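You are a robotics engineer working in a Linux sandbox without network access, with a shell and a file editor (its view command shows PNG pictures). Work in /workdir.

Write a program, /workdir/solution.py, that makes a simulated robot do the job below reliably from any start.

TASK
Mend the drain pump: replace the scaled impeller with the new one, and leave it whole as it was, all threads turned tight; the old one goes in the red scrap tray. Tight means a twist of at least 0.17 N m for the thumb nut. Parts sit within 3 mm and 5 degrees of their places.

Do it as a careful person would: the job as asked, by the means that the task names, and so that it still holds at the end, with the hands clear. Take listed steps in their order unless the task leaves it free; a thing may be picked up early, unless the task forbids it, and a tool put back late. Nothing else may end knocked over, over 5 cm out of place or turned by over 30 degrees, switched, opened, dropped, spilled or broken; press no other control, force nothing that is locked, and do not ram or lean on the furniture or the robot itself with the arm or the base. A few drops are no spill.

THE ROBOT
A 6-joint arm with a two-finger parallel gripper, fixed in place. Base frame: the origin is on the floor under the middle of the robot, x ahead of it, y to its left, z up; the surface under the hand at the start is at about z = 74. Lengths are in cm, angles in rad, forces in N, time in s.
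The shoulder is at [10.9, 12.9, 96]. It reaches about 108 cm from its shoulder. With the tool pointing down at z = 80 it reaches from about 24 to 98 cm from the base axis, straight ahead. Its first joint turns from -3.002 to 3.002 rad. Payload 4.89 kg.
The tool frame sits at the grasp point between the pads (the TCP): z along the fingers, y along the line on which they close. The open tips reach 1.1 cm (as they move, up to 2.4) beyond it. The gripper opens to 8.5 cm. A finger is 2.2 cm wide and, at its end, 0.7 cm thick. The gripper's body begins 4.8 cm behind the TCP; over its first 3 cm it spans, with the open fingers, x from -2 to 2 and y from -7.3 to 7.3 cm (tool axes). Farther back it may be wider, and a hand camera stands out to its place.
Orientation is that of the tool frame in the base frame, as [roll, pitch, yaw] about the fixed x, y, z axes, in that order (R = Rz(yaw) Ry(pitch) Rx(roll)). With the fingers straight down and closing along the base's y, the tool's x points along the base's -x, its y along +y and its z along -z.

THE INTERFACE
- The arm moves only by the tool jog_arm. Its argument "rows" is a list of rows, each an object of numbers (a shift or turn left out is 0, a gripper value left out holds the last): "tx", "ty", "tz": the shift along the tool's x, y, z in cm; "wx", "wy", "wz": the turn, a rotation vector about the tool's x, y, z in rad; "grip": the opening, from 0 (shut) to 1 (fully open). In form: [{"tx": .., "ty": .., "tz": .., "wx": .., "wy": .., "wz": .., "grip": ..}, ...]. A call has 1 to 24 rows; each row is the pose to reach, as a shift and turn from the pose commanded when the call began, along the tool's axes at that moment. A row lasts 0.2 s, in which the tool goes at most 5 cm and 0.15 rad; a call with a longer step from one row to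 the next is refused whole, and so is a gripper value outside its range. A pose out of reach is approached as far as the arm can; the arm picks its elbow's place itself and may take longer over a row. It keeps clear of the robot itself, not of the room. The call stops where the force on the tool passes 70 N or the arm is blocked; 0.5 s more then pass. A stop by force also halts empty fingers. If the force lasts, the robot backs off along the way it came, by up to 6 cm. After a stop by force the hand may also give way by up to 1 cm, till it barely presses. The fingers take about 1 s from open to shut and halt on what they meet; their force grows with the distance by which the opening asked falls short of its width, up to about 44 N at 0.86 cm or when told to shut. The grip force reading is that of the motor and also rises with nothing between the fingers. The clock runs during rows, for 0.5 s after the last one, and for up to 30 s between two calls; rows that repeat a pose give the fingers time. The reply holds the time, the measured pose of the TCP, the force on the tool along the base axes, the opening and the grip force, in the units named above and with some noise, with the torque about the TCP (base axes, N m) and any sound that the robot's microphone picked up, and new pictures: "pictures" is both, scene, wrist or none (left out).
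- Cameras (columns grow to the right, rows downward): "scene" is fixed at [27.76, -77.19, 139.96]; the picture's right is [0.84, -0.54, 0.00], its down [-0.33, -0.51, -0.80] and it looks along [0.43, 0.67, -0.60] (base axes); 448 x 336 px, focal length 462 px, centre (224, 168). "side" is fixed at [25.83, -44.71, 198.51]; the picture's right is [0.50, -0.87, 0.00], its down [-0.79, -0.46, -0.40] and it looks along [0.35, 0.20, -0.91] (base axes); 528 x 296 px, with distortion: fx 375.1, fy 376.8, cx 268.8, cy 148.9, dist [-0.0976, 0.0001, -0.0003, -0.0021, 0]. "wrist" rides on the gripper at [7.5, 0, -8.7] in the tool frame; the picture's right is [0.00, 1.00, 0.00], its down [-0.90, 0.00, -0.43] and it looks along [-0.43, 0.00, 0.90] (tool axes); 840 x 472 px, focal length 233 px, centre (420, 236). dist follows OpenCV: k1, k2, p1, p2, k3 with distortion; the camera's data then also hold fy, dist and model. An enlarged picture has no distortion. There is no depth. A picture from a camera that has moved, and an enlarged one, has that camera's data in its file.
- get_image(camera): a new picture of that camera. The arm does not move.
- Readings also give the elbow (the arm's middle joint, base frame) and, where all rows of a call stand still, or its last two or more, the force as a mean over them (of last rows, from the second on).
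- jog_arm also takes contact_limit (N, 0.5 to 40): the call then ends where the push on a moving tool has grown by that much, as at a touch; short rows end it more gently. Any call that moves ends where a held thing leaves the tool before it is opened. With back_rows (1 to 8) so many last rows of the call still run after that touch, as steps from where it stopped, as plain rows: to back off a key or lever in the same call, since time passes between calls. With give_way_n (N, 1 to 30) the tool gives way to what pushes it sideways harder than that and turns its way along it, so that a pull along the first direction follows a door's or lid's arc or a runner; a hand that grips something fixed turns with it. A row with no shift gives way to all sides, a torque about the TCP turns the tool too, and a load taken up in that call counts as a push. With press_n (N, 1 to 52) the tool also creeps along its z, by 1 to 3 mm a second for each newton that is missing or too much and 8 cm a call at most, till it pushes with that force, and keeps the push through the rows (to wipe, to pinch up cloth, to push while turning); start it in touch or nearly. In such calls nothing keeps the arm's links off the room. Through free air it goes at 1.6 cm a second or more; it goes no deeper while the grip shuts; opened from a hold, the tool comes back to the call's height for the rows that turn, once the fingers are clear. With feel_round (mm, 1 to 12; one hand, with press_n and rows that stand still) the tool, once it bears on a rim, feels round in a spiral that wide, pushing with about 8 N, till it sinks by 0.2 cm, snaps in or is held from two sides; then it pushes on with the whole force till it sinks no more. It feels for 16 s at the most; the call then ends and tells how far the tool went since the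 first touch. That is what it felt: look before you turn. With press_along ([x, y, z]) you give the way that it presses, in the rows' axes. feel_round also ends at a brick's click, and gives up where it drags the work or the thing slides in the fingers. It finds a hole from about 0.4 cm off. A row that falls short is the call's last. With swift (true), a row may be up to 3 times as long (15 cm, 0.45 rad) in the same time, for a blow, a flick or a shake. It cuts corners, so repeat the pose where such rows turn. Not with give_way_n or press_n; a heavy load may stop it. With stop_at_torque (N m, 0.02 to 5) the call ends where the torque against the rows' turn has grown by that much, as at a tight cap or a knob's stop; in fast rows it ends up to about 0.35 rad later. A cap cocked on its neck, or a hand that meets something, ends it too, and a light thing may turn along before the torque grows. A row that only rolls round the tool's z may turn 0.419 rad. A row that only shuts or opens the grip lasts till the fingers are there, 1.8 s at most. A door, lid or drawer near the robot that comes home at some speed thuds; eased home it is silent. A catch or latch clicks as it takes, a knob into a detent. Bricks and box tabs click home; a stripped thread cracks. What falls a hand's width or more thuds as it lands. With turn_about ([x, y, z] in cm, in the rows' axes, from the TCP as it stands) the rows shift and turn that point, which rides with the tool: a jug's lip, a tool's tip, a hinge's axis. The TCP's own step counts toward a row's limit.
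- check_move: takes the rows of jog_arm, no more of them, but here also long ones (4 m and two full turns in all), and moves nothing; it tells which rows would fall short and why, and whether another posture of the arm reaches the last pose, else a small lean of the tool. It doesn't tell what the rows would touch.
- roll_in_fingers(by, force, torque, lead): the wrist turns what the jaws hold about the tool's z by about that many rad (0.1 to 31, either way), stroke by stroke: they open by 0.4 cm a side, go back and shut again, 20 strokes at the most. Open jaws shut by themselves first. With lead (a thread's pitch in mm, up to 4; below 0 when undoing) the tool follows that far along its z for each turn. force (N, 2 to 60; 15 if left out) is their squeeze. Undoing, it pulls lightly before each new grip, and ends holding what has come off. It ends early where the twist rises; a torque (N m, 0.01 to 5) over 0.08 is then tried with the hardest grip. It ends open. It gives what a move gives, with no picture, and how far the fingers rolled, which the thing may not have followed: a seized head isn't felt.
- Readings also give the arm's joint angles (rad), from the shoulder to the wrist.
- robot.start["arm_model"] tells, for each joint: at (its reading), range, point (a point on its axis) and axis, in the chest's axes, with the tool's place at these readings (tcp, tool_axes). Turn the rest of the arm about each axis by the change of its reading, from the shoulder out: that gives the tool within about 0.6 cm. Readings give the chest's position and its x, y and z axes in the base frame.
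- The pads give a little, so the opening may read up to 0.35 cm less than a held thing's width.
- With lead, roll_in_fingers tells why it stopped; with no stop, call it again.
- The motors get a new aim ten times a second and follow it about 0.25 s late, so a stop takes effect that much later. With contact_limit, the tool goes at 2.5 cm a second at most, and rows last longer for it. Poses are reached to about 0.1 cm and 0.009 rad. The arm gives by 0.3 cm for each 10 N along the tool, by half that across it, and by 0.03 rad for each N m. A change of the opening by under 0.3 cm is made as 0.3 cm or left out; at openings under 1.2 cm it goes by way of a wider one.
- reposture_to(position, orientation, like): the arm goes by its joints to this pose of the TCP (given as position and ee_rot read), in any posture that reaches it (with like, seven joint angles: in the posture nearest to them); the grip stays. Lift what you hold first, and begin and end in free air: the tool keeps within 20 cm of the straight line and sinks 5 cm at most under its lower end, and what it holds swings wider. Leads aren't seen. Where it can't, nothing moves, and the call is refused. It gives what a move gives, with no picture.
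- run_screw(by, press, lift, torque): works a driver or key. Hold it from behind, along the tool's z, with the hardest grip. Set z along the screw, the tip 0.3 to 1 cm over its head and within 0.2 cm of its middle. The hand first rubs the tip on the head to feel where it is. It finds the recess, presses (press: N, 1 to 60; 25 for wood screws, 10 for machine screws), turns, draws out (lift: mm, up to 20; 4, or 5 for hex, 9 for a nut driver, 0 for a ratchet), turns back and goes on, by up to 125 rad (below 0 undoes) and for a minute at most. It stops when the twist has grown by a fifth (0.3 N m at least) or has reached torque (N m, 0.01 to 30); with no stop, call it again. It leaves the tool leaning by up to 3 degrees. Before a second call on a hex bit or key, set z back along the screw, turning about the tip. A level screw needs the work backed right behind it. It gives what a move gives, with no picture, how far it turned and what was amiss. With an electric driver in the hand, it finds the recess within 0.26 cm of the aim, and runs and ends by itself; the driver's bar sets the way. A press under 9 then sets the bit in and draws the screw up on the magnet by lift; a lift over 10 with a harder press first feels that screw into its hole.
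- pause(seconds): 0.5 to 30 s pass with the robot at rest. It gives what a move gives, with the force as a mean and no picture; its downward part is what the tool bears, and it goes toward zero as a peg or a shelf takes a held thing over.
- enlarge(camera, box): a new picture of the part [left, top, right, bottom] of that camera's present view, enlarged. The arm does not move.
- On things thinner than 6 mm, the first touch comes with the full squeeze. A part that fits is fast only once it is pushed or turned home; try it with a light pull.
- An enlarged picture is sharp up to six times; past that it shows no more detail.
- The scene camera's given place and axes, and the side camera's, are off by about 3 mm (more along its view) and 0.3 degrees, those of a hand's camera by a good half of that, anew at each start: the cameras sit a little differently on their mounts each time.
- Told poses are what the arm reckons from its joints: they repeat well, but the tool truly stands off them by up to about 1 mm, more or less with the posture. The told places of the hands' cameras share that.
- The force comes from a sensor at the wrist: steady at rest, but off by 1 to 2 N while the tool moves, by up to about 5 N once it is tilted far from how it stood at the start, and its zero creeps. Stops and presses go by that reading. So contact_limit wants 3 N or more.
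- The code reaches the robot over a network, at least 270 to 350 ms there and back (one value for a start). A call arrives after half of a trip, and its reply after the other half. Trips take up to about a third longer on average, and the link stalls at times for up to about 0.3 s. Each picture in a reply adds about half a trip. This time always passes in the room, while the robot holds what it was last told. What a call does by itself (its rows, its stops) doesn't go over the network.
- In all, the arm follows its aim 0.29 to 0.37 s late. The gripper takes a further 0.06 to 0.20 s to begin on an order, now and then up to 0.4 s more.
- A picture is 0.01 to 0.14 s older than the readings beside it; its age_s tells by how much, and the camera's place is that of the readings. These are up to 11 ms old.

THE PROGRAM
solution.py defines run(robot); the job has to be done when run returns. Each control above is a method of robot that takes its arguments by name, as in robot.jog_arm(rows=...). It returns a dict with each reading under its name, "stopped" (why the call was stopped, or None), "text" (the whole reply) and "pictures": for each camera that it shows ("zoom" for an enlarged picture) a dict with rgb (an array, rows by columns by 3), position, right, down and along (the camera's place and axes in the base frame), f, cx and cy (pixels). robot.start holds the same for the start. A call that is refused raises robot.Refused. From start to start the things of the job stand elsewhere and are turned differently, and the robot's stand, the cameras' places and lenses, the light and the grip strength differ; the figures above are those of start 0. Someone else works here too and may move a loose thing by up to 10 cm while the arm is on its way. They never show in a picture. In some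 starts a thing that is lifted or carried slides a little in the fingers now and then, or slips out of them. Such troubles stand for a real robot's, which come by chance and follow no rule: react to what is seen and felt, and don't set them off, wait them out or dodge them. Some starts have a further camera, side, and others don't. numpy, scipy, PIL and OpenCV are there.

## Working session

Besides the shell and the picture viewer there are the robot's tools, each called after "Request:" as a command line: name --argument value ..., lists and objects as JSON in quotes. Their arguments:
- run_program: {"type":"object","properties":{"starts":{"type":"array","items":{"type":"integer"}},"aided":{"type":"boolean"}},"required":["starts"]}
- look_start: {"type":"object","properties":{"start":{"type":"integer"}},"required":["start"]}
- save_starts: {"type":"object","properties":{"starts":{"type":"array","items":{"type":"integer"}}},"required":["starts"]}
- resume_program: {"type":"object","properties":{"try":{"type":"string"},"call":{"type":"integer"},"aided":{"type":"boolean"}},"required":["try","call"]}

Start 0 reads:
clock: 0.0
position: [63.4, -7.34, 105.24]
ee_rot: [-3.142, 0.0, -3.141]
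contact_force: [0.3, -0.3, -0.1]
ft_torque: [0.05, 0.05, -0.01]
opening: 8.53
grip_force: 0.0
joint angles: [-0.361, 0.188, 0.0, 1.595, 1.784, 1.571, -0.361]
elbow: [13.7, -2.2, 137.69]
chest position: [0.01, 0.01, 96.01]
chest axes: [[1.0, 0.0, 0.0], [0.0, 1.0, 0.0], [0.0, 0.0, 1.0]]
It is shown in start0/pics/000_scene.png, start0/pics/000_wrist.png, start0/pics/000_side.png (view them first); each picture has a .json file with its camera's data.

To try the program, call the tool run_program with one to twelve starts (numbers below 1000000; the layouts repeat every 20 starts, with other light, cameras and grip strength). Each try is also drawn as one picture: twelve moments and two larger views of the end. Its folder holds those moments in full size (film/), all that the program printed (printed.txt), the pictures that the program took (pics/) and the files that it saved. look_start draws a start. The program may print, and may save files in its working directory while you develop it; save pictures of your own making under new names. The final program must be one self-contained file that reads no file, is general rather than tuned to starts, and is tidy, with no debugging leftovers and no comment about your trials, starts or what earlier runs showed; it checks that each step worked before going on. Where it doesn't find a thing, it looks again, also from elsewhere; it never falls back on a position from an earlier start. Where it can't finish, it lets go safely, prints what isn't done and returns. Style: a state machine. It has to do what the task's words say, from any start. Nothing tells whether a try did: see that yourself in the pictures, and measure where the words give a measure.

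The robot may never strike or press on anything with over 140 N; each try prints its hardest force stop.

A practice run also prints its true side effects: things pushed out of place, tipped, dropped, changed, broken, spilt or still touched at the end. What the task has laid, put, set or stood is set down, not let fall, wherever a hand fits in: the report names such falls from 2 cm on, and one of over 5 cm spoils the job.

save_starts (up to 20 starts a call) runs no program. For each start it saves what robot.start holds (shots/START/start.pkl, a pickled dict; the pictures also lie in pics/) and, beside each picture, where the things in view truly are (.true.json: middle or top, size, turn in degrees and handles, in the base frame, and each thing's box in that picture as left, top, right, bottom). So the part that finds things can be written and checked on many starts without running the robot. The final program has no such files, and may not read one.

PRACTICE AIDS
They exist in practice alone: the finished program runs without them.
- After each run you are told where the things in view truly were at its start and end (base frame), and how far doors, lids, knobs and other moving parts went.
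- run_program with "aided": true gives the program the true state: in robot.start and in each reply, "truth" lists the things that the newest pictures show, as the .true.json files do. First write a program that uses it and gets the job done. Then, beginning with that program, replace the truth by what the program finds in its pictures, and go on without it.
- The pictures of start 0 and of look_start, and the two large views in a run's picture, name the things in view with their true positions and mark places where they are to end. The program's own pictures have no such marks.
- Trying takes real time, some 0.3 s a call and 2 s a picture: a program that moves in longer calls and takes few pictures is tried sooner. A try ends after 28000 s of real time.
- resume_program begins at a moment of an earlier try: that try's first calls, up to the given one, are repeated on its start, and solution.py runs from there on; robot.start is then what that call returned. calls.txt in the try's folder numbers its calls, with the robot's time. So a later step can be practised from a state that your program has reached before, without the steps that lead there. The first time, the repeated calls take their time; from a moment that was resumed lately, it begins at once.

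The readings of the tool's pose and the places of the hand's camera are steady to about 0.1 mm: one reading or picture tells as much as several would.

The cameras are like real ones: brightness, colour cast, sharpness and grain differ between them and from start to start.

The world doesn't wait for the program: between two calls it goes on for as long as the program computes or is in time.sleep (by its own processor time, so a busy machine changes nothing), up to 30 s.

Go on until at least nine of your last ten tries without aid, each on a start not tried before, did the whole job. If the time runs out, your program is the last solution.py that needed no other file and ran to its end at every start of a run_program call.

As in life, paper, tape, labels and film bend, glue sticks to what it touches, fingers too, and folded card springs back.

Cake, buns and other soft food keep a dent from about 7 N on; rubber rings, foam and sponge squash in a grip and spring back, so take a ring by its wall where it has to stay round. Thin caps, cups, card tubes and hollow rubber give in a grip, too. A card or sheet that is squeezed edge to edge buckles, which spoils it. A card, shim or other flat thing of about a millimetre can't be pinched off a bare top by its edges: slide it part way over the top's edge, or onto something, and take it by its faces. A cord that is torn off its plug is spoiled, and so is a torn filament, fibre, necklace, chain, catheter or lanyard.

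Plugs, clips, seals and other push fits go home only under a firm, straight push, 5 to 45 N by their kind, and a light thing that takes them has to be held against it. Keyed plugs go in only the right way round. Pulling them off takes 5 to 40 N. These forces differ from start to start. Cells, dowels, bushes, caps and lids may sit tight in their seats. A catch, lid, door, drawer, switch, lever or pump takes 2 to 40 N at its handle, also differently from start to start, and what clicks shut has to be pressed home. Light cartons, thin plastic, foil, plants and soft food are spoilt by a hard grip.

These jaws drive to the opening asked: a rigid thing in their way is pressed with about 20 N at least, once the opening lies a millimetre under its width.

```bash
cd /workdir; ls -laR . | head -50; for f in start0/pics/*.json; do echo $f; cat $f; echo; done; nproc; free -g; python3 -c "import numpy, scipy, cv2, PIL; print(numpy.__version__, scipy.__version__, cv2.__version__, PIL.__version__)"
```

```text
.:
total 16
drwxr-xr-x  4 agent agent 4096 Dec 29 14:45 .
drwxr-xr-x 22 root  root  4096 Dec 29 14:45 ..
drwxr-xr-x  2 agent agent 4096 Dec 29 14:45 pics
drwxr-xr-x  3 agent agent 4096 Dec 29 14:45 start0

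./pics:
total 8
drwxr-xr-x 2 agent agent 4096 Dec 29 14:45 .
drwxr-xr-x 4 agent agent 4096 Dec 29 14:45 ..

./start0:
total 12
drwxr-xr-x 3 agent agent 4096 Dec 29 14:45 .
drwxr-xr-x 4 agent agent 4096 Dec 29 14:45 ..
drwxr-xr-x 2 agent agent 4096 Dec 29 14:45 pics

./start0/pics:
total 1124
drwxr-xr-x 2 agent agent   4096 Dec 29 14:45 .
drwxr-xr-x 3 agent agent   4096 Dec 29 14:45 ..
-rw-r--r-- 1 agent agent    196 Jan  1  1970 000_scene.json
-rw-r--r-- 1 agent agent 266076 Jan  1  1970 000_scene.png
-rw-r--r-- 1 agent agent    277 Jan  1  1970 000_side.json
-rw-r--r-- 1 agent agent 235415 Jan  1  1970 000_side.png
-rw-r--r-- 1 agent agent    194 Jan  1  1970 000_wrist.json
-rw-r--r-- 1 agent agent 623685 Jan  1  1970 000_wrist.png
start0/pics/000_scene.json
{"position": [27.76, -77.19, 139.96], "right": [0.8399, -0.5428, 0.0], "down": [-0.3263, -0.505, -0.7991], "along": [0.4337, 0.6711, -0.6012], "f": 461.6, "cx": 224.0, "cy": 168.0, "age_s": 0.037}
start0/pics/000_side.json
{"position": [25.83, -44.71, 198.51], "right": [0.5002, -0.8659, 0.0], "down": [-0.7921, -0.4575, -0.4041], "along": [0.3499, 0.2021, -0.9147], "f": 375.1, "cx": 268.8, "cy": 148.9, "fy": 376.8, "dist": [-0.0976, 0.0001, -0.0003, -0.0021, 0], "model": "radial", "age_s": 0.017}
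start0/pics/000_wrist.json
{"position": [55.89, -7.41, 113.91], "right": [-0.0007, 1.0, 0.0018], "down": [0.9026, -0.0002, 0.4306], "along": [0.4306, 0.0019, -0.9026], "f": 233.3, "cx": 420.0, "cy": 236.0, "age_s": 0.018}
2
               total        used        free      shared  buff/cache   available
Mem:               3           0           3           0           0           3
Swap:              0           0           0
2.3.5 1.16.1 4.12.0 12.3.0
```

View /workdir/start0/pics/000_scene.png

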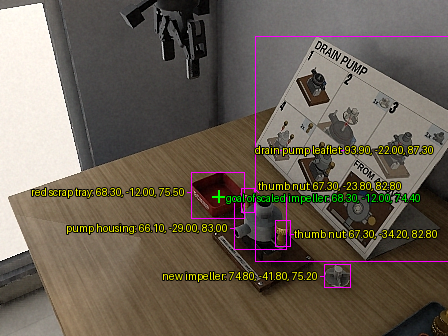

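View /workdir/start0/pics/000_wrist.png

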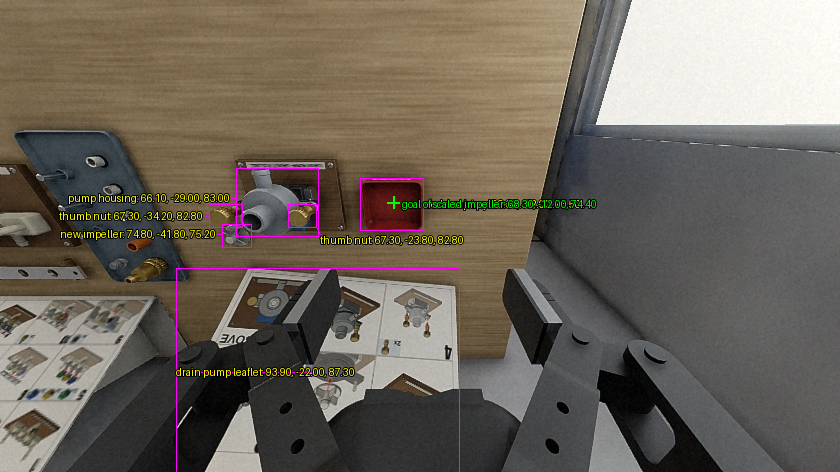

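View /workdir/start0/pics/000_side.png

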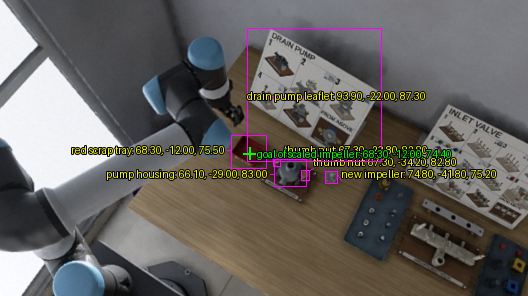

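Request:
save_starts --starts '[0,1,2,3,4,5,6,7,8,9,10,11,12,13,14,15,16,17,18,19]'

```text
shots/0: start.pkl, pics/000_scene.true.json, pics/000_wrist.true.json, pics/000_side.true.json
shots/1: start.pkl, pics/000_scene.true.json, pics/000_wrist.true.json, pics/000_side.true.json
shots/2: start.pkl, pics/000_scene.true.json, pics/000_wrist.true.json, pics/000_side.true.json
shots/3: start.pkl, pics/000_scene.true.json, pics/000_wrist.true.json, pics/000_side.true.json
shots/4: start.pkl, pics/000_scene.true.json, pics/000_wrist.true.json, pics/000_side.true.json
shots/5: start.pkl, pics/000_scene.true.json, pics/000_wrist.true.json, pics/000_side.true.json
shots/6: start.pkl, pics/000_scene.true.json, pics/000_wrist.true.json, pics/000_side.true.json
shots/7: start.pkl, pics/000_scene.true.json, pics/000_wrist.true.json, pics/000_side.true.json
shots/8: start.pkl, pics/000_scene.true.json, pics/000_wrist.true.json, pics/000_side.true.json
shots/9: start.pkl, pics/000_scene.true.json, pics/000_wrist.true.json, pics/000_side.true.json
shots/10: start.pkl, pics/000_scene.true.json, pics/000_wrist.true.json, pics/000_side.true.json
shots/11: start.pkl, pics/000_scene.true.json, pics/000_wrist.true.json, pics/000_side.true.json
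shots/12: start.pkl, pics/000_scene.true.json, pics/000_wrist.true.json, pics/000_side.true.json
shots/13: start.pkl, pics/000_scene.true.json, pics/000_wrist.true.json, pics/000_side.true.json
shots/14: start.pkl, pics/000_scene.true.json, pics/000_wrist.true.json, pics/000_side.true.json
shots/15: start.pkl, pics/000_scene.true.json, pics/000_wrist.true.json, pics/000_side.true.json
shots/16: start.pkl, pics/000_scene.true.json, pics/000_wrist.true.json, pics/000_side.true.json
shots/17: start.pkl, pics/000_scene.true.json, pics/000_wrist.true.json, pics/000_side.true.json
shots/18: start.pkl, pics/000_scene.true.json, pics/000_wrist.true.json, pics/000_side.true.json
shots/19: start.pkl, pics/000_scene.true.json, pics/000_wrist.true.json, pics/000_side.true.json
```

```bash
cd /workdir; ls -R shots/0; cat shots/0/pics/000_wrist.true.json; echo; python3 -c "
import pickle
d=pickle.load(open('shots/0/start.pkl','rb'))
for k,v in d.items():
    if k=='pictures':
        for c,p in v.items(): print(c,{a:(b if a!='rgb' else b.shape) for a,b in p.items()})
    else: print(k,':',v)
"
```

```text
shots/0:
pics
start.pkl

shots/0/pics:
000_scene.json
000_scene.png
000_scene.true.json
000_side.json
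000_side.png
000_side.true.json
000_wrist.json
000_wrist.png
000_wrist.true.json
{"time_s": 0.0, "things": [{"name": "new impeller", "centre": [74.8, -41.8, 75.2], "size": [4.4, 4.4, 2.4], "yaw": 56.0, "tilt": 0, "foot_top_z": [74.0, 76.4], "box": [222, 224, 251, 247]}, {"name": "pump housing", "centre": [66.1, -29.0, 83.0], "size": [12.2, 9.4, 6.1], "yaw": -90.0, "tilt": 0, "foot_top_z": [80.0, 86.1], "box": [236, 168, 318, 236]}, {"name": "thumb nut", "centre": [67.3, -23.8, 82.8], "size": [2.5, 2.5, 4.4], "yaw": -90.0, "tilt": 0, "foot_top_z": [80.6, 85.0], "box": [288, 204, 316, 227]}, {"name": "thumb nut", "centre": [67.3, -34.2, 82.8], "size": [2.5, 2.5, 4.4], "yaw": -90.0, "tilt": 0, "foot_top_z": [80.6, 85.0], "box": [209, 204, 242, 227]}, {"name": "scrap tray", "top": [68.3, -12.0, 74.4], "size": [9.4, 7.9], "yaw": -90.0}, {"name": "red scrap tray", "centre": [68.3, -12.0, 75.5], "size": [10.0, 8.5, 3.0], "yaw": -90.0, "tilt": 0, "foot_top_z": [74.0, 77.0], "box": [360, 178, 423, 230]}, {"name": "drain pump leaflet", "centre": [93.9, -22.0, 87.3], "size": [42.0, 19.3, 26.5], "yaw": -96.0, "tilt": 0, "foot_top_z": [74.0, 100.5], "box": [176, 268, 459, 472]}]}
stopped : None
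text : clock: 0.0
position: [63.4, -7.34, 105.24]
ee_rot: [-3.142, 0.0, -3.141]
contact_force: [0.3, -0.3, -0.1]
ft_torque: [0.05, 0.05, -0.01]
opening: 8.53
grip_force: 0.0
joint angles: [-0.361, 0.188, 0.0, 1.595, 1.784, 1.571, -0.361]
elbow: [13.7, -2.2, 137.69]
chest position: [0.01, 0.01, 96.01]
chest axes: [[1.0, 0.0, 0.0], [0.0, 1.0, 0.0], [0.0, 0.0, 1.0]]
clock : 0.0
position : [63.4, -7.34, 105.24]
ee_rot : [-3.142, 0.0, -3.141]
contact_force : [0.3, -0.3, -0.1]
ft_torque : [0.05, 0.05, -0.01]
opening : 8.53
grip_force : 0.0
joint angles : [-0.361, 0.188, 0.0, 1.595, 1.784, 1.571, -0.361]
elbow : [13.7, -2.2, 137.69]
chest position : [0.01, 0.01, 96.01]
chest axes : [[1.0, 0.0, 0.0], [0.0, 1.0, 0.0], [0.0, 0.0, 1.0]]
scene {'position': array([ 27.76, -77.19, 139.96]), 'right': array([ 0.8399, -0.5428,  0.    ]), 'down': array([-0.3263, -0.505 , -0.7991]), 'along': array([ 0.4337,  0.6711, -0.6012]), 'f': 461.6, 'cx': 224.0, 'cy': 168.0, 'age_s': 0.037, 'rgb': (336, 448, 3)}
wrist {'position': array([ 55.89,  -7.41, 113.91]), 'right': array([-7.0e-04,  1.0e+00,  1.8e-03]), 'down': array([ 9.026e-01, -2.000e-04,  4.306e-01]), 'along': array([ 0.4306,  0.0019, -0.9026]), 'f': 233.3, 'cx': 420.0, 'cy': 236.0, 'age_s': 0.018, 'rgb': (472, 840, 3)}
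side {'position': array([ 25.83, -44.71, 198.51]), 'right': array([ 0.5002, -0.8659,  0.    ]), 'down': array([-0.7921, -0.4575, -0.4041]), 'along': array([ 0.3499,  0.2021, -0.9147]), 'f': 375.1, 'cx': 268.8, 'cy': 148.9, 'fy': 376.8, 'dist': array([-0.0976,  0.0001, -0.0003, -0.0021,  0.    ]), 'model': 'radial', 'age_s': 0.017, 'rgb': (296, 528, 3)}
arm_model : {'at': [-0.36128, 0.18919, 0.0, 1.59453, 1.7832, 1.57027, -0.36093], 'range': [[-2.96706, 2.96706], [-1.65806, 1.95477], [0.0, 0.0], [0.03491, 2.86234], [-1.15192, 4.76475], [-2.96706, 2.96706], [-3.05433, 3.05433]], 'point': [[6.0, 0.0, 0.0], [10.88, 12.91, 0.0], [10.88, 12.91, 0.0], [13.73, -2.17, 41.74], [49.57, -15.71, 33.46], [54.06, -3.83, 33.46], [63.41, -7.36, 23.45]], 'axis': [[0.0, 0.0, 1.0], [0.3534, 0.9355, 0.0], [0.0, 0.0, 0.0], [0.3534, 0.9355, 0.0], [-0.3534, -0.9355, 0.0], [-0.9355, 0.3534, 0.0006], [-0.0004, 0.0006, -1.0]], 'slides': [False, False, False, False, False, False, False], 'tcp': [63.4, -7.35, 9.24], 'tool_axes': [[-1.0, 0.0002, 0.0004], [0.0002, 1.0, 0.0006], [-0.0004, 0.0006, -1.0]]}
```

```bash
cd /workdir; python3 -c "
import pickle, json, glob
for s in range(20):
    d=pickle.load(open(f'shots/{s}/start.pkl','rb'))
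    print('==',s,d['position'],d['ee_rot'],list(d['pictures']),d['pictures']['wrist']['f'],d['pictures']['wrist']['rgb'].shape, d['pictures']['scene']['position'], d['chest position'])
    seen={}
    for f in glob.glob(f'shots/{s}/pics/*.true.json'):
        for t in json.load(open(f))['things']:
            k=(t['name'],tuple(t.get('centre',t.get('top'))))
            seen[k]=t
    for k,t in sorted(seen.items()):
        print('   ',k,t['size'],t['yaw'],t.get('foot_top_z'))
"
python3 -c "
from PIL import Image
for c,(w,h) in (('wrist',(630,354)),('scene',(448,336))):
    n=3 if c=='wrist' else 4
    for part in range(2):
        ims=[Image.open(f'/workdir/shots/{s}/pics/000_{c}.png').resize((w,h)) for s in range(part*10,part*10+10)]
        M=Image.new('RGB',(w*n,h*((9+n)//n)))
        for i,im in enumerate(ims): M.paste(im,((i%n)*w,(i//n)*h))
        M.save(f'/tmp/m_{c}{part}.png')
"
```

```text
== 0 [63.4, -7.34, 105.24] [-3.142, 0.0, -3.141] ['scene', 'wrist', 'side'] 233.3 (472, 840, 3) [ 27.76 -77.19 139.96] [0.01, 0.01, 96.01]
    ('drain pump leaflet', (93.9, -22.0, 87.3)) [42.0, 19.3, 26.5] -96.0 [74.0, 100.5]
    ('new impeller', (74.8, -41.8, 75.2)) [4.4, 4.4, 2.4] 56.0 [74.0, 76.4]
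    ('pump housing', (66.1, -29.0, 83.0)) [12.2, 9.4, 6.1] -90.0 [80.0, 86.1]
    ('red scrap tray', (68.3, -12.0, 75.5)) [10.0, 8.5, 3.0] -90.0 [74.0, 77.0]
    ('scrap tray', (68.3, -12.0, 74.4)) [9.4, 7.9] -90.0 None
    ('thumb nut', (67.3, -34.2, 82.8)) [2.5, 2.5, 4.4] -90.0 [80.6, 85.0]
    ('thumb nut', (67.3, -23.8, 82.8)) [2.5, 2.5, 4.4] -90.0 [80.6, 85.0]
== 1 [17.67, 40.32, 112.5] [3.142, -0.002, 3.142] ['scene', 'wrist', 'side'] 233.3 (472, 840, 3) [ 89.38 -12.49 159.35] [0.02, 0.01, 95.99]
    ('drain pump leaflet', (7.6, 71.7, 87.3)) [42.0, 19.3, 26.5] 4.0 [74.0, 100.5]
    ('new impeller', (31.4, 42.0, 75.2)) [4.4, 4.4, 2.4] -160.0 [74.0, 76.4]
    ('pump housing', (19.0, 51.1, 83.0)) [12.2, 9.4, 6.1] 0.0 [80.0, 86.1]
    ('red scrap tray', (4.1, 50.9, 75.5)) [10.0, 8.5, 3.0] -99.0 [74.0, 77.0]
    ('scaled impeller', (19.0, 52.3, 81.5)) [4.4, 4.4, 2.4] 0.0 [80.3, 82.7]
    ('scrap tray', (4.1, 50.9, 74.4)) [9.4, 7.9] -99.0 None
    ('thumb nut', (13.8, 52.3, 82.8)) [2.5, 2.5, 4.4] 0.0 [80.6, 85.0]
    ('thumb nut', (24.2, 52.3, 82.8)) [2.5, 2.5, 4.4] 0.0 [80.6, 85.0]
== 2 [11.79, 50.03, 110.19] [-3.142, 0.0, -3.142] ['scene', 'wrist', 'side'] 233.3 (472, 840, 3) [ 73.     7.79 134.57] [0.01, -0.01, 96.0]
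    ('drain pump leaflet', (5.6, 75.7, 87.3)) [42.0, 19.3, 26.5] -10.0 [74.0, 100.5]
    ('new impeller', (32.5, 45.1, 75.2)) [4.4, 4.4, 2.4] -154.0 [74.0, 76.4]
    ('pump housing', (19.0, 51.1, 83.0)) [12.2, 9.4, 6.1] 0.0 [80.0, 86.1]
    ('red scrap tray', (2.0, 53.3, 75.5)) [10.0, 8.5, 3.0] 0.0 [74.0, 77.0]
    ('scaled impeller', (19.0, 52.3, 81.5)) [4.4, 4.4, 2.4] 0.0 [80.3, 82.7]
    ('scrap tray', (2.0, 53.3, 74.4)) [9.4, 7.9] 0.0 None
    ('thumb nut', (13.8, 52.3, 82.8)) [2.5, 2.5, 4.4] 0.0 [80.6, 85.0]
    ('thumb nut', (24.2, 52.3, 82.8)) [2.5, 2.5, 4.4] 0.0 [80.6, 85.0]
== 3 [52.92, -26.31, 107.32] [3.142, 0.0, -3.142] ['scene', 'wrist', 'side'] 233.3 (472, 840, 3) [ 30.97  31.71 146.  ] [-0.0, -0.0, 95.99]
    ('drain pump leaflet', (78.0, -17.3, 87.3)) [42.0, 19.3, 26.5] -93.0 [74.0, 100.5]
    ('new impeller', (53.5, -48.4, 75.2)) [4.4, 4.4, 2.4] 169.0 [74.0, 76.4]
    ('pump housing', (56.1, -29.0, 83.0)) [12.2, 9.4, 6.1] -90.0 [80.0, 86.1]
    ('red scrap tray', (55.9, -14.3, 75.5)) [10.0, 8.5, 3.0] 112.0 [74.0, 77.0]
    ('scaled impeller', (57.3, -29.0, 81.5)) [4.4, 4.4, 2.4] -90.0 [80.3, 82.7]
    ('scrap tray', (55.9, -14.3, 74.4)) [9.4, 7.9] 112.0 None
    ('thumb nut', (57.3, -34.2, 82.8)) [2.5, 2.5, 4.4] -90.0 [80.6, 85.0]
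    ('thumb nut', (57.3, -23.8, 82.8)) [2.5, 2.5, 4.4] -90.0 [80.6, 85.0]
== 4 [33.36, -29.23, 113.14] [3.141, 0.0, 3.142] ['scene', 'wrist', 'side'] 233.3 (472, 840, 3) [ 15.84 -91.56 179.53] [-0.01, 0.0, 96.01]
    ('new impeller', (56.9, -45.6, 75.2)) [4.4, 4.4, 2.4] -88.0 [74.0, 76.4]
    ('pump housing', (56.1, -29.0, 83.0)) [12.2, 9.4, 6.1] -90.0 [80.0, 86.1]
    ('scaled impeller', (57.3, -29.0, 81.5)) [4.4, 4.4, 2.4] -90.0 [80.3, 82.7]
    ('scrap tray', (58.3, -12.0, 74.4)) [9.4, 7.9] -90.0 None
    ('thumb nut', (57.3, -34.2, 82.8)) [2.5, 2.5, 4.4] -90.0 [80.6, 85.0]
    ('thumb nut', (57.3, -23.8, 82.8)) [2.5, 2.5, 4.4] -90.0 [80.6, 85.0]
== 5 [62.56, -0.49, 104.09] [3.141, 0.0, 3.141] ['scene', 'wrist', 'side'] 233.3 (472, 840, 3) [ 22.22  35.37 133.08] [-0.0, -0.0, 95.98]
    ('new impeller', (57.9, -49.0, 75.2)) [4.4, 4.4, 2.4] -163.0 [74.0, 76.4]
    ('pump housing', (66.1, -39.0, 83.0)) [12.2, 9.4, 6.1] -90.0 [80.0, 86.1]
    ('red scrap tray', (62.6, -25.2, 75.5)) [10.0, 8.5, 3.0] 177.0 [74.0, 77.0]
    ('scrap tray', (62.6, -25.2, 74.4)) [9.4, 7.9] 177.0 None
    ('thumb nut', (67.3, -44.2, 82.8)) [2.5, 2.5, 4.4] -90.0 [80.6, 85.0]
    ('thumb nut', (67.3, -33.8, 82.8)) [2.5, 2.5, 4.4] -90.0 [80.6, 85.0]
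== 6 [48.79, -9.86, 106.23] [-3.141, 0.0, 3.141] ['scene', 'wrist', 'side'] 233.3 (472, 840, 3) [ 33.62 -71.27 157.52] [0.01, -0.0, 96.0]
    ('drain pump leaflet', (84.2, -19.8, 87.3)) [42.0, 19.3, 26.5] -84.0 [74.0, 100.5]
    ('new impeller', (39.0, -27.9, 75.2)) [4.4, 4.4, 2.4] 159.0 [74.0, 76.4]
    ('pump housing', (56.1, -19.0, 83.0)) [12.2, 9.4, 6.1] -90.0 [80.0, 86.1]
    ('red scrap tray', (53.5, -5.9, 75.5)) [10.0, 8.5, 3.0] 9.0 [74.0, 77.0]
    ('scaled impeller', (57.3, -19.0, 81.5)) [4.4, 4.4, 2.4] -90.0 [80.3, 82.7]
    ('scrap tray', (53.5, -5.9, 74.4)) [9.4, 7.9] 9.0 None
    ('thumb nut', (57.3, -24.2, 82.8)) [2.5, 2.5, 4.4] -90.0 [80.6, 85.0]
    ('thumb nut', (57.3, -13.8, 82.8)) [2.5, 2.5, 4.4] -90.0 [80.6, 85.0]
== 7 [-5.56, -57.91, 111.65] [-3.14, -0.002, 3.142] ['scene', 'wrist', 'side'] 233.3 (472, 840, 3) [ 75.8   -4.04 167.92] [-0.0, 0.01, 95.99]
    ('bar rest', (-10.0, -77.1, 74.7)) [17.0, 4.4, 1.4] 180.0 [74.0, 75.4]
    ('clamp bar', (-10.0, -77.1, 75.6)) [22.4, 2.8, 0.5] 180.0 [75.4, 75.9]
    ('flow limiter', (15.8, -70.8, 75.6)) [1.8, 1.8, 2.5] 0.0 [74.4, 76.9]
    ('grey seal tray', (12.8, -65.8, 74.7)) [15.0, 28.0, 1.4] 180.0 [74.0, 75.4]
    ('mesh strainer', (9.2, -75.3, 75.4)) [1.8, 1.8, 2.1] 0.0 [74.4, 76.5]
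    ('new impeller', (53.3, -40.7, 75.2)) [4.4, 4.4, 2.4] -148.0 [74.0, 76.4]
    ('pump housing', (46.0, -61.1, 83.0)) [12.2, 9.4, 6.1] -180.0 [80.0, 86.1]
    ('rubber diaphragm', (15.8, -65.5, 75.1)) [2.0, 2.0, 1.4] 0.0 [74.4, 75.8]
    ('rubber diaphragm', (15.8, -60.9, 75.1)) [2.0, 2.0, 1.4] 0.0 [74.4, 75.8]
    ('rubber diaphragm', (15.8, -56.3, 75.1)) [2.0, 2.0, 1.4] 0.0 [74.4, 75.8]
    ('scrap tray', (63.0, -63.3, 74.4)) [9.4, 7.9] 180.0 None
    ('steel plunger', (9.2, -68.3, 76.1)) [1.0, 1.0, 3.4] 0.0 [74.4, 77.8]
    ('steel plunger', (9.2, -63.3, 76.1)) [1.0, 1.0, 3.4] 0.0 [74.4, 77.8]
    ('steel plunger', (9.2, -58.3, 76.1)) [1.0, 1.0, 3.4] 0.0 [74.4, 77.8]
    ('thumb nut', (40.8, -62.3, 82.8)) [2.5, 2.5, 4.4] -180.0 [80.6, 85.0]
    ('thumb nut', (51.2, -62.3, 82.8)) [2.5, 2.5, 4.4] -180.0 [80.6, 85.0]
== 8 [40.91, -30.65, 104.28] [3.141, 0.0, -3.142] ['scene', 'wrist', 'side'] 233.3 (472, 840, 3) [ 36.07  22.34 156.5 ] [-0.0, 0.01, 96.0]
    ('drain pump leaflet', (77.7, -24.9, 87.3)) [42.0, 19.3, 26.5] -102.0 [74.0, 100.5]
    ('new impeller', (45.1, -26.6, 75.2)) [4.4, 4.4, 2.4] -140.0 [74.0, 76.4]
    ('pump housing', (56.1, -29.0, 83.0)) [12.2, 9.4, 6.1] -90.0 [80.0, 86.1]
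    ('red scrap tray', (55.4, -15.6, 75.5)) [10.0, 8.5, 3.0] 5.0 [74.0, 77.0]
    ('rubber diaphragm', (51.3, -59.2, 75.1)) [2.0, 2.0, 1.4] 90.0 [74.4, 75.8]
    ('rubber diaphragm', (55.9, -59.2, 75.1)) [2.0, 2.0, 1.4] 90.0 [74.4, 75.8]
    ('scaled impeller', (57.3, -29.0, 81.5)) [4.4, 4.4, 2.4] -90.0 [80.3, 82.7]
    ('scrap tray', (55.4, -15.6, 74.4)) [9.4, 7.9] 5.0 None
    ('thumb nut', (57.3, -34.2, 82.8)) [2.5, 2.5, 4.4] -90.0 [80.6, 85.0]
    ('thumb nut', (57.3, -23.8, 82.8)) [2.5, 2.5, 4.4] -90.0 [80.6, 85.0]
== 9 [17.67, 56.76, 107.44] [-3.141, 0.0, 3.141] ['scene', 'wrist', 'side'] 233.3 (472, 840, 3) [ 26.05 112.49 134.55] [0.01, -0.01, 96.02]
    ('new impeller', (56.0, 26.8, 75.2)) [4.4, 4.4, 2.4] -157.0 [74.0, 76.4]
    ('pump housing', (56.1, 41.0, 83.0)) [12.2, 9.4, 6.1] -90.0 [80.0, 86.1]
    ('scaled impeller', (57.3, 41.0, 81.5)) [4.4, 4.4, 2.4] -90.0 [80.3, 82.7]
    ('scrap tray', (54.9, 55.6, 74.4)) [9.4, 7.9] -127.0 None
    ('thumb nut', (57.3, 35.8, 82.8)) [2.5, 2.5, 4.4] -90.0 [80.6, 85.0]
    ('thumb nut', (57.3, 46.2, 82.8)) [2.5, 2.5, 4.4] -90.0 [80.6, 85.0]
== 10 [58.86, -22.58, 103.71] [-3.142, -0.002, -3.14] ['scene', 'wrist', 'side'] 233.3 (472, 840, 3) [ 13.58 -72.11 135.06] [0.0, -0.01, 96.01]
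    ('brass hose union', (71.0, -54.2, 77.2)) [3.5, 3.5, 5.6] 90.0 [74.4, 80.0]
    ('drain pump leaflet', (87.5, -21.5, 87.3)) [42.0, 19.3, 26.5] -88.0 [74.0, 100.5]
    ('flow limiter', (65.8, -54.2, 75.6)) [1.8, 1.8, 2.5] 90.0 [74.4, 76.9]
    ('new impeller', (68.7, -37.1, 75.2)) [4.4, 4.4, 2.4] 65.0 [74.0, 76.4]
    ('pump housing', (56.1, -24.0, 83.0)) [12.2, 9.4, 6.1] -90.0 [80.0, 86.1]
    ('red scrap tray', (55.9, -9.2, 75.5)) [10.0, 8.5, 3.0] -61.0 [74.0, 77.0]
    ('rubber diaphragm', (51.3, -54.2, 75.1)) [2.0, 2.0, 1.4] 90.0 [74.4, 75.8]
    ('rubber diaphragm', (55.9, -54.2, 75.1)) [2.0, 2.0, 1.4] 90.0 [74.4, 75.8]
    ('rubber diaphragm', (60.5, -54.2, 75.1)) [2.0, 2.0, 1.4] 90.0 [74.4, 75.8]
    ('scaled impeller', (57.3, -24.0, 81.5)) [4.4, 4.4, 2.4] -90.0 [80.3, 82.7]
    ('scrap tray', (55.9, -9.2, 74.4)) [9.4, 7.9] -61.0 None
    ('thumb nut', (57.3, -29.2, 82.8)) [2.5, 2.5, 4.4] -90.0 [80.6, 85.0]
    ('thumb nut', (57.3, -18.8, 82.8)) [2.5, 2.5, 4.4] -90.0 [80.6, 85.0]
== 11 [58.18, 2.72, 112.28] [-3.14, 0.0, -3.141] ['scene', 'wrist', 'side'] 233.3 (472, 840, 3) [ 11.61  42.37 140.24] [-0.01, 0.0, 96.0]
    ('new impeller', (80.3, 23.5, 75.2)) [4.4, 4.4, 2.4] 9.0 [74.0, 76.4]
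    ('pump housing', (74.3, 12.1, 83.0)) [12.2, 9.4, 6.1] -45.0 [80.0, 86.1]
    ('red scrap tray', (63.9, 25.7, 75.5)) [10.0, 8.5, 3.0] -45.0 [74.0, 77.0]
    ('scaled impeller', (75.2, 12.9, 81.5)) [4.4, 4.4, 2.4] -45.0 [80.3, 82.7]
    ('scrap tray', (63.9, 25.7, 74.4)) [9.4, 7.9] -45.0 None
    ('thumb nut', (71.5, 16.6, 82.8)) [2.5, 2.5, 4.4] -45.0 [80.6, 85.0]
    ('thumb nut', (78.8, 9.3, 82.8)) [2.5, 2.5, 4.4] -45.0 [80.6, 85.0]
== 12 [57.83, -12.29, 107.95] [-3.142, 0.0, -3.14] ['scene', 'wrist', 'side'] 233.3 (472, 840, 3) [  3.84 -81.38 186.13] [0.0, 0.02, 96.02]
    ('drain pump leaflet', (87.0, -29.8, 87.3)) [42.0, 19.3, 26.5] -97.0 [74.0, 100.5]
    ('new impeller', (52.5, -50.8, 75.2)) [4.4, 4.4, 2.4] -110.0 [74.0, 76.4]
    ('pump housing', (66.1, -34.0, 83.0)) [12.2, 9.4, 6.1] -90.0 [80.0, 86.1]
    ('red scrap tray', (68.3, -17.0, 75.5)) [10.0, 8.5, 3.0] -90.0 [74.0, 77.0]
    ('scrap tray', (68.3, -17.0, 74.4)) [9.4, 7.9] -90.0 None
    ('thumb nut', (67.3, -39.2, 82.8)) [2.5, 2.5, 4.4] -90.0 [80.6, 85.0]
    ('thumb nut', (67.3, -28.8, 82.8)) [2.5, 2.5, 4.4] -90.0 [80.6, 85.0]
== 13 [26.98, 44.03, 112.04] [-3.142, -0.002, -3.14] ['scene', 'wrist', 'side'] 233.3 (472, 840, 3) [ 22.38 -17.94 131.21] [-0.02, 0.02, 96.01]
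    ('new impeller', (61.8, 25.9, 75.2)) [4.4, 4.4, 2.4] 164.0 [74.0, 76.4]
    ('pump housing', (56.1, 41.0, 83.0)) [12.2, 9.4, 6.1] -90.0 [80.0, 86.1]
    ('scaled impeller', (57.3, 41.0, 81.5)) [4.4, 4.4, 2.4] -90.0 [80.3, 82.7]
    ('scrap tray', (58.3, 58.0, 74.4)) [9.4, 7.9] -90.0 None
    ('thumb nut', (57.3, 35.8, 82.8)) [2.5, 2.5, 4.4] -90.0 [80.6, 85.0]
    ('thumb nut', (57.3, 46.2, 82.8)) [2.5, 2.5, 4.4] -90.0 [80.6, 85.0]
== 14 [52.45, 8.78, 104.59] [3.141, -0.002, -3.141] ['scene', 'wrist', 'side'] 233.3 (472, 840, 3) [ 10.67  88.4  141.38] [0.01, -0.02, 96.0]
    ('brass hose union', (71.0, 10.8, 77.2)) [3.5, 3.5, 5.6] 90.0 [74.4, 80.0]
    ('clamp bar', (72.1, -15.0, 75.6)) [22.4, 2.8, 0.5] -90.0 [75.4, 75.9]
    ('flow limiter', (65.8, 10.8, 75.6)) [1.8, 1.8, 2.5] 90.0 [74.4, 76.9]
    ('grey seal tray', (60.8, 7.8, 74.7)) [15.0, 28.0, 1.4] -90.0 [74.0, 75.4]
    ('mesh strainer', (70.3, 4.2, 75.4)) [1.8, 1.8, 2.1] 90.0 [74.4, 76.5]
    ('new impeller', (58.1, 27.5, 75.2)) [4.4, 4.4, 2.4] -169.0 [74.0, 76.4]
    ('pump housing', (56.1, 41.0, 83.0)) [12.2, 9.4, 6.1] -90.0 [80.0, 86.1]
    ('rubber diaphragm', (51.3, 10.8, 75.1)) [2.0, 2.0, 1.4] 90.0 [74.4, 75.8]
    ('rubber diaphragm', (55.9, 10.8, 75.1)) [2.0, 2.0, 1.4] 90.0 [74.4, 75.8]
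    ('rubber diaphragm', (60.5, 10.8, 75.1)) [2.0, 2.0, 1.4] 90.0 [74.4, 75.8]
    ('scrap tray', (56.0, 54.7, 74.4)) [9.4, 7.9] -170.0 None
    ('steel plunger', (53.3, 4.2, 76.1)) [1.0, 1.0, 3.4] 90.0 [74.4, 77.8]
    ('steel plunger', (58.3, 4.2, 76.1)) [1.0, 1.0, 3.4] 90.0 [74.4, 77.8]
    ('steel plunger', (63.3, 4.2, 76.1)) [1.0, 1.0, 3.4] 90.0 [74.4, 77.8]
    ('thumb nut', (57.3, 35.8, 82.8)) [2.5, 2.5, 4.4] -90.0 [80.6, 85.0]
    ('thumb nut', (57.3, 46.2, 82.8)) [2.5, 2.5, 4.4] -90.0 [80.6, 85.0]
== 15 [49.38, 18.69, 113.56] [3.141, 0.0, -3.141] ['scene', 'wrist', 'side'] 233.3 (472, 840, 3) [ 12.39 117.58 183.19] [0.01, 0.01, 95.98]
    ('brass hose union', (71.0, 20.8, 77.2)) [3.5, 3.5, 5.6] 90.0 [74.4, 80.0]
    ('flow limiter', (65.8, 20.8, 75.6)) [1.8, 1.8, 2.5] 90.0 [74.4, 76.9]
    ('grey seal tray', (60.8, 17.8, 74.7)) [15.0, 28.0, 1.4] -90.0 [74.0, 75.4]
    ('mesh strainer', (70.3, 14.2, 75.4)) [1.8, 1.8, 2.1] 90.0 [74.4, 76.5]
    ('new impeller', (72.1, 32.3, 75.2)) [4.4, 4.4, 2.4] -62.0 [74.0, 76.4]
    ('pump housing', (56.1, 51.0, 83.0)) [12.2, 9.4, 6.1] -90.0 [80.0, 86.1]
    ('rubber diaphragm', (51.3, 20.8, 75.1)) [2.0, 2.0, 1.4] 90.0 [74.4, 75.8]
    ('rubber diaphragm', (55.9, 20.8, 75.1)) [2.0, 2.0, 1.4] 90.0 [74.4, 75.8]
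    ('rubber diaphragm', (60.5, 20.8, 75.1)) [2.0, 2.0, 1.4] 90.0 [74.4, 75.8]
    ('scaled impeller', (57.3, 51.0, 81.5)) [4.4, 4.4, 2.4] -90.0 [80.3, 82.7]
    ('scrap tray', (53.5, 65.0, 74.4)) [9.4, 7.9] 26.0 None
    ('steel plunger', (53.3, 14.2, 76.1)) [1.0, 1.0, 3.4] 90.0 [74.4, 77.8]
    ('steel plunger', (58.3, 14.2, 76.1)) [1.0, 1.0, 3.4] 90.0 [74.4, 77.8]
    ('steel plunger', (63.3, 14.2, 76.1)) [1.0, 1.0, 3.4] 90.0 [74.4, 77.8]
    ('thumb nut', (57.3, 45.8, 82.8)) [2.5, 2.5, 4.4] -90.0 [80.6, 85.0]
    ('thumb nut', (57.3, 56.2, 82.8)) [2.5, 2.5, 4.4] -90.0 [80.6, 85.0]
== 16 [50.37, -30.14, 113.5] [-3.141, 0.0, -3.14] ['scene', 'wrist', 'side'] 233.3 (472, 840, 3) [ 36.57  33.58 142.83] [0.01, -0.01, 96.0]
    ('new impeller', (54.9, -37.3, 75.2)) [4.4, 4.4, 2.4] -132.0 [74.0, 76.4]
    ('pump housing', (66.1, -34.0, 83.0)) [12.2, 9.4, 6.1] -90.0 [80.0, 86.1]
    ('red scrap tray', (68.3, -17.0, 75.5)) [10.0, 8.5, 3.0] -90.0 [74.0, 77.0]
    ('scaled impeller', (67.3, -34.0, 81.5)) [4.4, 4.4, 2.4] -90.0 [80.3, 82.7]
    ('scrap tray', (68.3, -17.0, 74.4)) [9.4, 7.9] -90.0 None
    ('thumb nut', (67.3, -39.2, 82.8)) [2.5, 2.5, 4.4] -90.0 [80.6, 85.0]
    ('thumb nut', (67.3, -28.8, 82.8)) [2.5, 2.5, 4.4] -90.0 [80.6, 85.0]
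== 17 [47.24, -42.3, 105.87] [-3.142, 0.0, -3.14] ['scene', 'wrist', 'side'] 233.3 (472, 840, 3) [  29.14 -120.58  156.95] [0.01, 0.02, 95.99]
    ('brass hose union', (71.0, -59.2, 77.2)) [3.5, 3.5, 5.6] 90.0 [74.4, 80.0]
    ('drain pump leaflet', (79.7, -26.0, 87.3)) [42.0, 19.3, 26.5] -75.0 [74.0, 100.5]
    ('flow limiter', (65.8, -59.2, 75.6)) [1.8, 1.8, 2.5] 90.0 [74.4, 76.9]
    ('grey seal tray', (60.8, -62.2, 74.7)) [15.0, 28.0, 1.4] -90.0 [74.0, 75.4]
    ('new impeller', (44.1, -27.1, 75.2)) [4.4, 4.4, 2.4] -94.0 [74.0, 76.4]
    ('pump housing', (56.1, -29.0, 83.0)) [12.2, 9.4, 6.1] -90.0 [80.0, 86.1]
    ('red scrap tray', (58.3, -12.0, 75.5)) [10.0, 8.5, 3.0] -90.0 [74.0, 77.0]
    ('rubber diaphragm', (51.3, -59.2, 75.1)) [2.0, 2.0, 1.4] 90.0 [74.4, 75.8]
    ('rubber diaphragm', (55.9, -59.2, 75.1)) [2.0, 2.0, 1.4] 90.0 [74.4, 75.8]
    ('rubber diaphragm', (60.5, -59.2, 75.1)) [2.0, 2.0, 1.4] 90.0 [74.4, 75.8]
    ('scrap tray', (58.3, -12.0, 74.4)) [9.4, 7.9] -90.0 None
    ('steel plunger', (53.3, -65.8, 76.1)) [1.0, 1.0, 3.4] 90.0 [74.4, 77.8]
    ('steel plunger', (58.3, -65.8, 76.1)) [1.0, 1.0, 3.4] 90.0 [74.4, 77.8]
    ('steel plunger', (63.3, -65.8, 76.1)) [1.0, 1.0, 3.4] 90.0 [74.4, 77.8]
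    ('thumb nut', (57.3, -34.2, 82.8)) [2.5, 2.5, 4.4] -90.0 [80.6, 85.0]
    ('thumb nut', (57.3, -23.8, 82.8)) [2.5, 2.5, 4.4] -90.0 [80.6, 85.0]
== 18 [34.24, -41.37, 114.25] [-3.14, 0.0, 3.141] ['scene', 'wrist', 'side'] 233.3 (472, 840, 3) [   7.9  -109.65  164.86] [0.0, 0.01, 95.99]
    ('new impeller', (44.3, -24.2, 75.2)) [4.4, 4.4, 2.4] 52.0 [74.0, 76.4]
    ('pump housing', (56.1, -29.0, 83.0)) [12.2, 9.4, 6.1] -90.0 [80.0, 86.1]
    ('scrap tray', (58.3, -12.0, 74.4)) [9.4, 7.9] -90.0 None
    ('thumb nut', (57.3, -34.2, 82.8)) [2.5, 2.5, 4.4] -90.0 [80.6, 85.0]
    ('thumb nut', (57.3, -23.8, 82.8)) [2.5, 2.5, 4.4] -90.0 [80.6, 85.0]
== 19 [-2.17, 43.32, 109.53] [-3.141, 0.0, -3.14] ['scene', 'wrist', 'side'] 233.3 (472, 840, 3) [-44.09 103.48 145.04] [-0.0, -0.01, 95.99]
    ('new impeller', (32.1, 83.3, 75.2)) [4.4, 4.4, 2.4] -42.0 [74.0, 76.4]
    ('pump housing', (17.8, 75.7, 83.0)) [12.2, 9.4, 6.1] -45.0 [80.0, 86.1]
    ('scaled impeller', (18.6, 76.6, 81.5)) [4.4, 4.4, 2.4] -45.0 [80.3, 82.7]
    ('scrap tray', (9.3, 86.8, 74.4)) [9.4, 7.9] 24.0 None
    ('thumb nut', (14.9, 80.3, 82.8)) [2.5, 2.5, 4.4] -45.0 [80.6, 85.0]
    ('thumb nut', (22.3, 72.9, 82.8)) [2.5, 2.5, 4.4] -45.0 [80.6, 85.0]
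```

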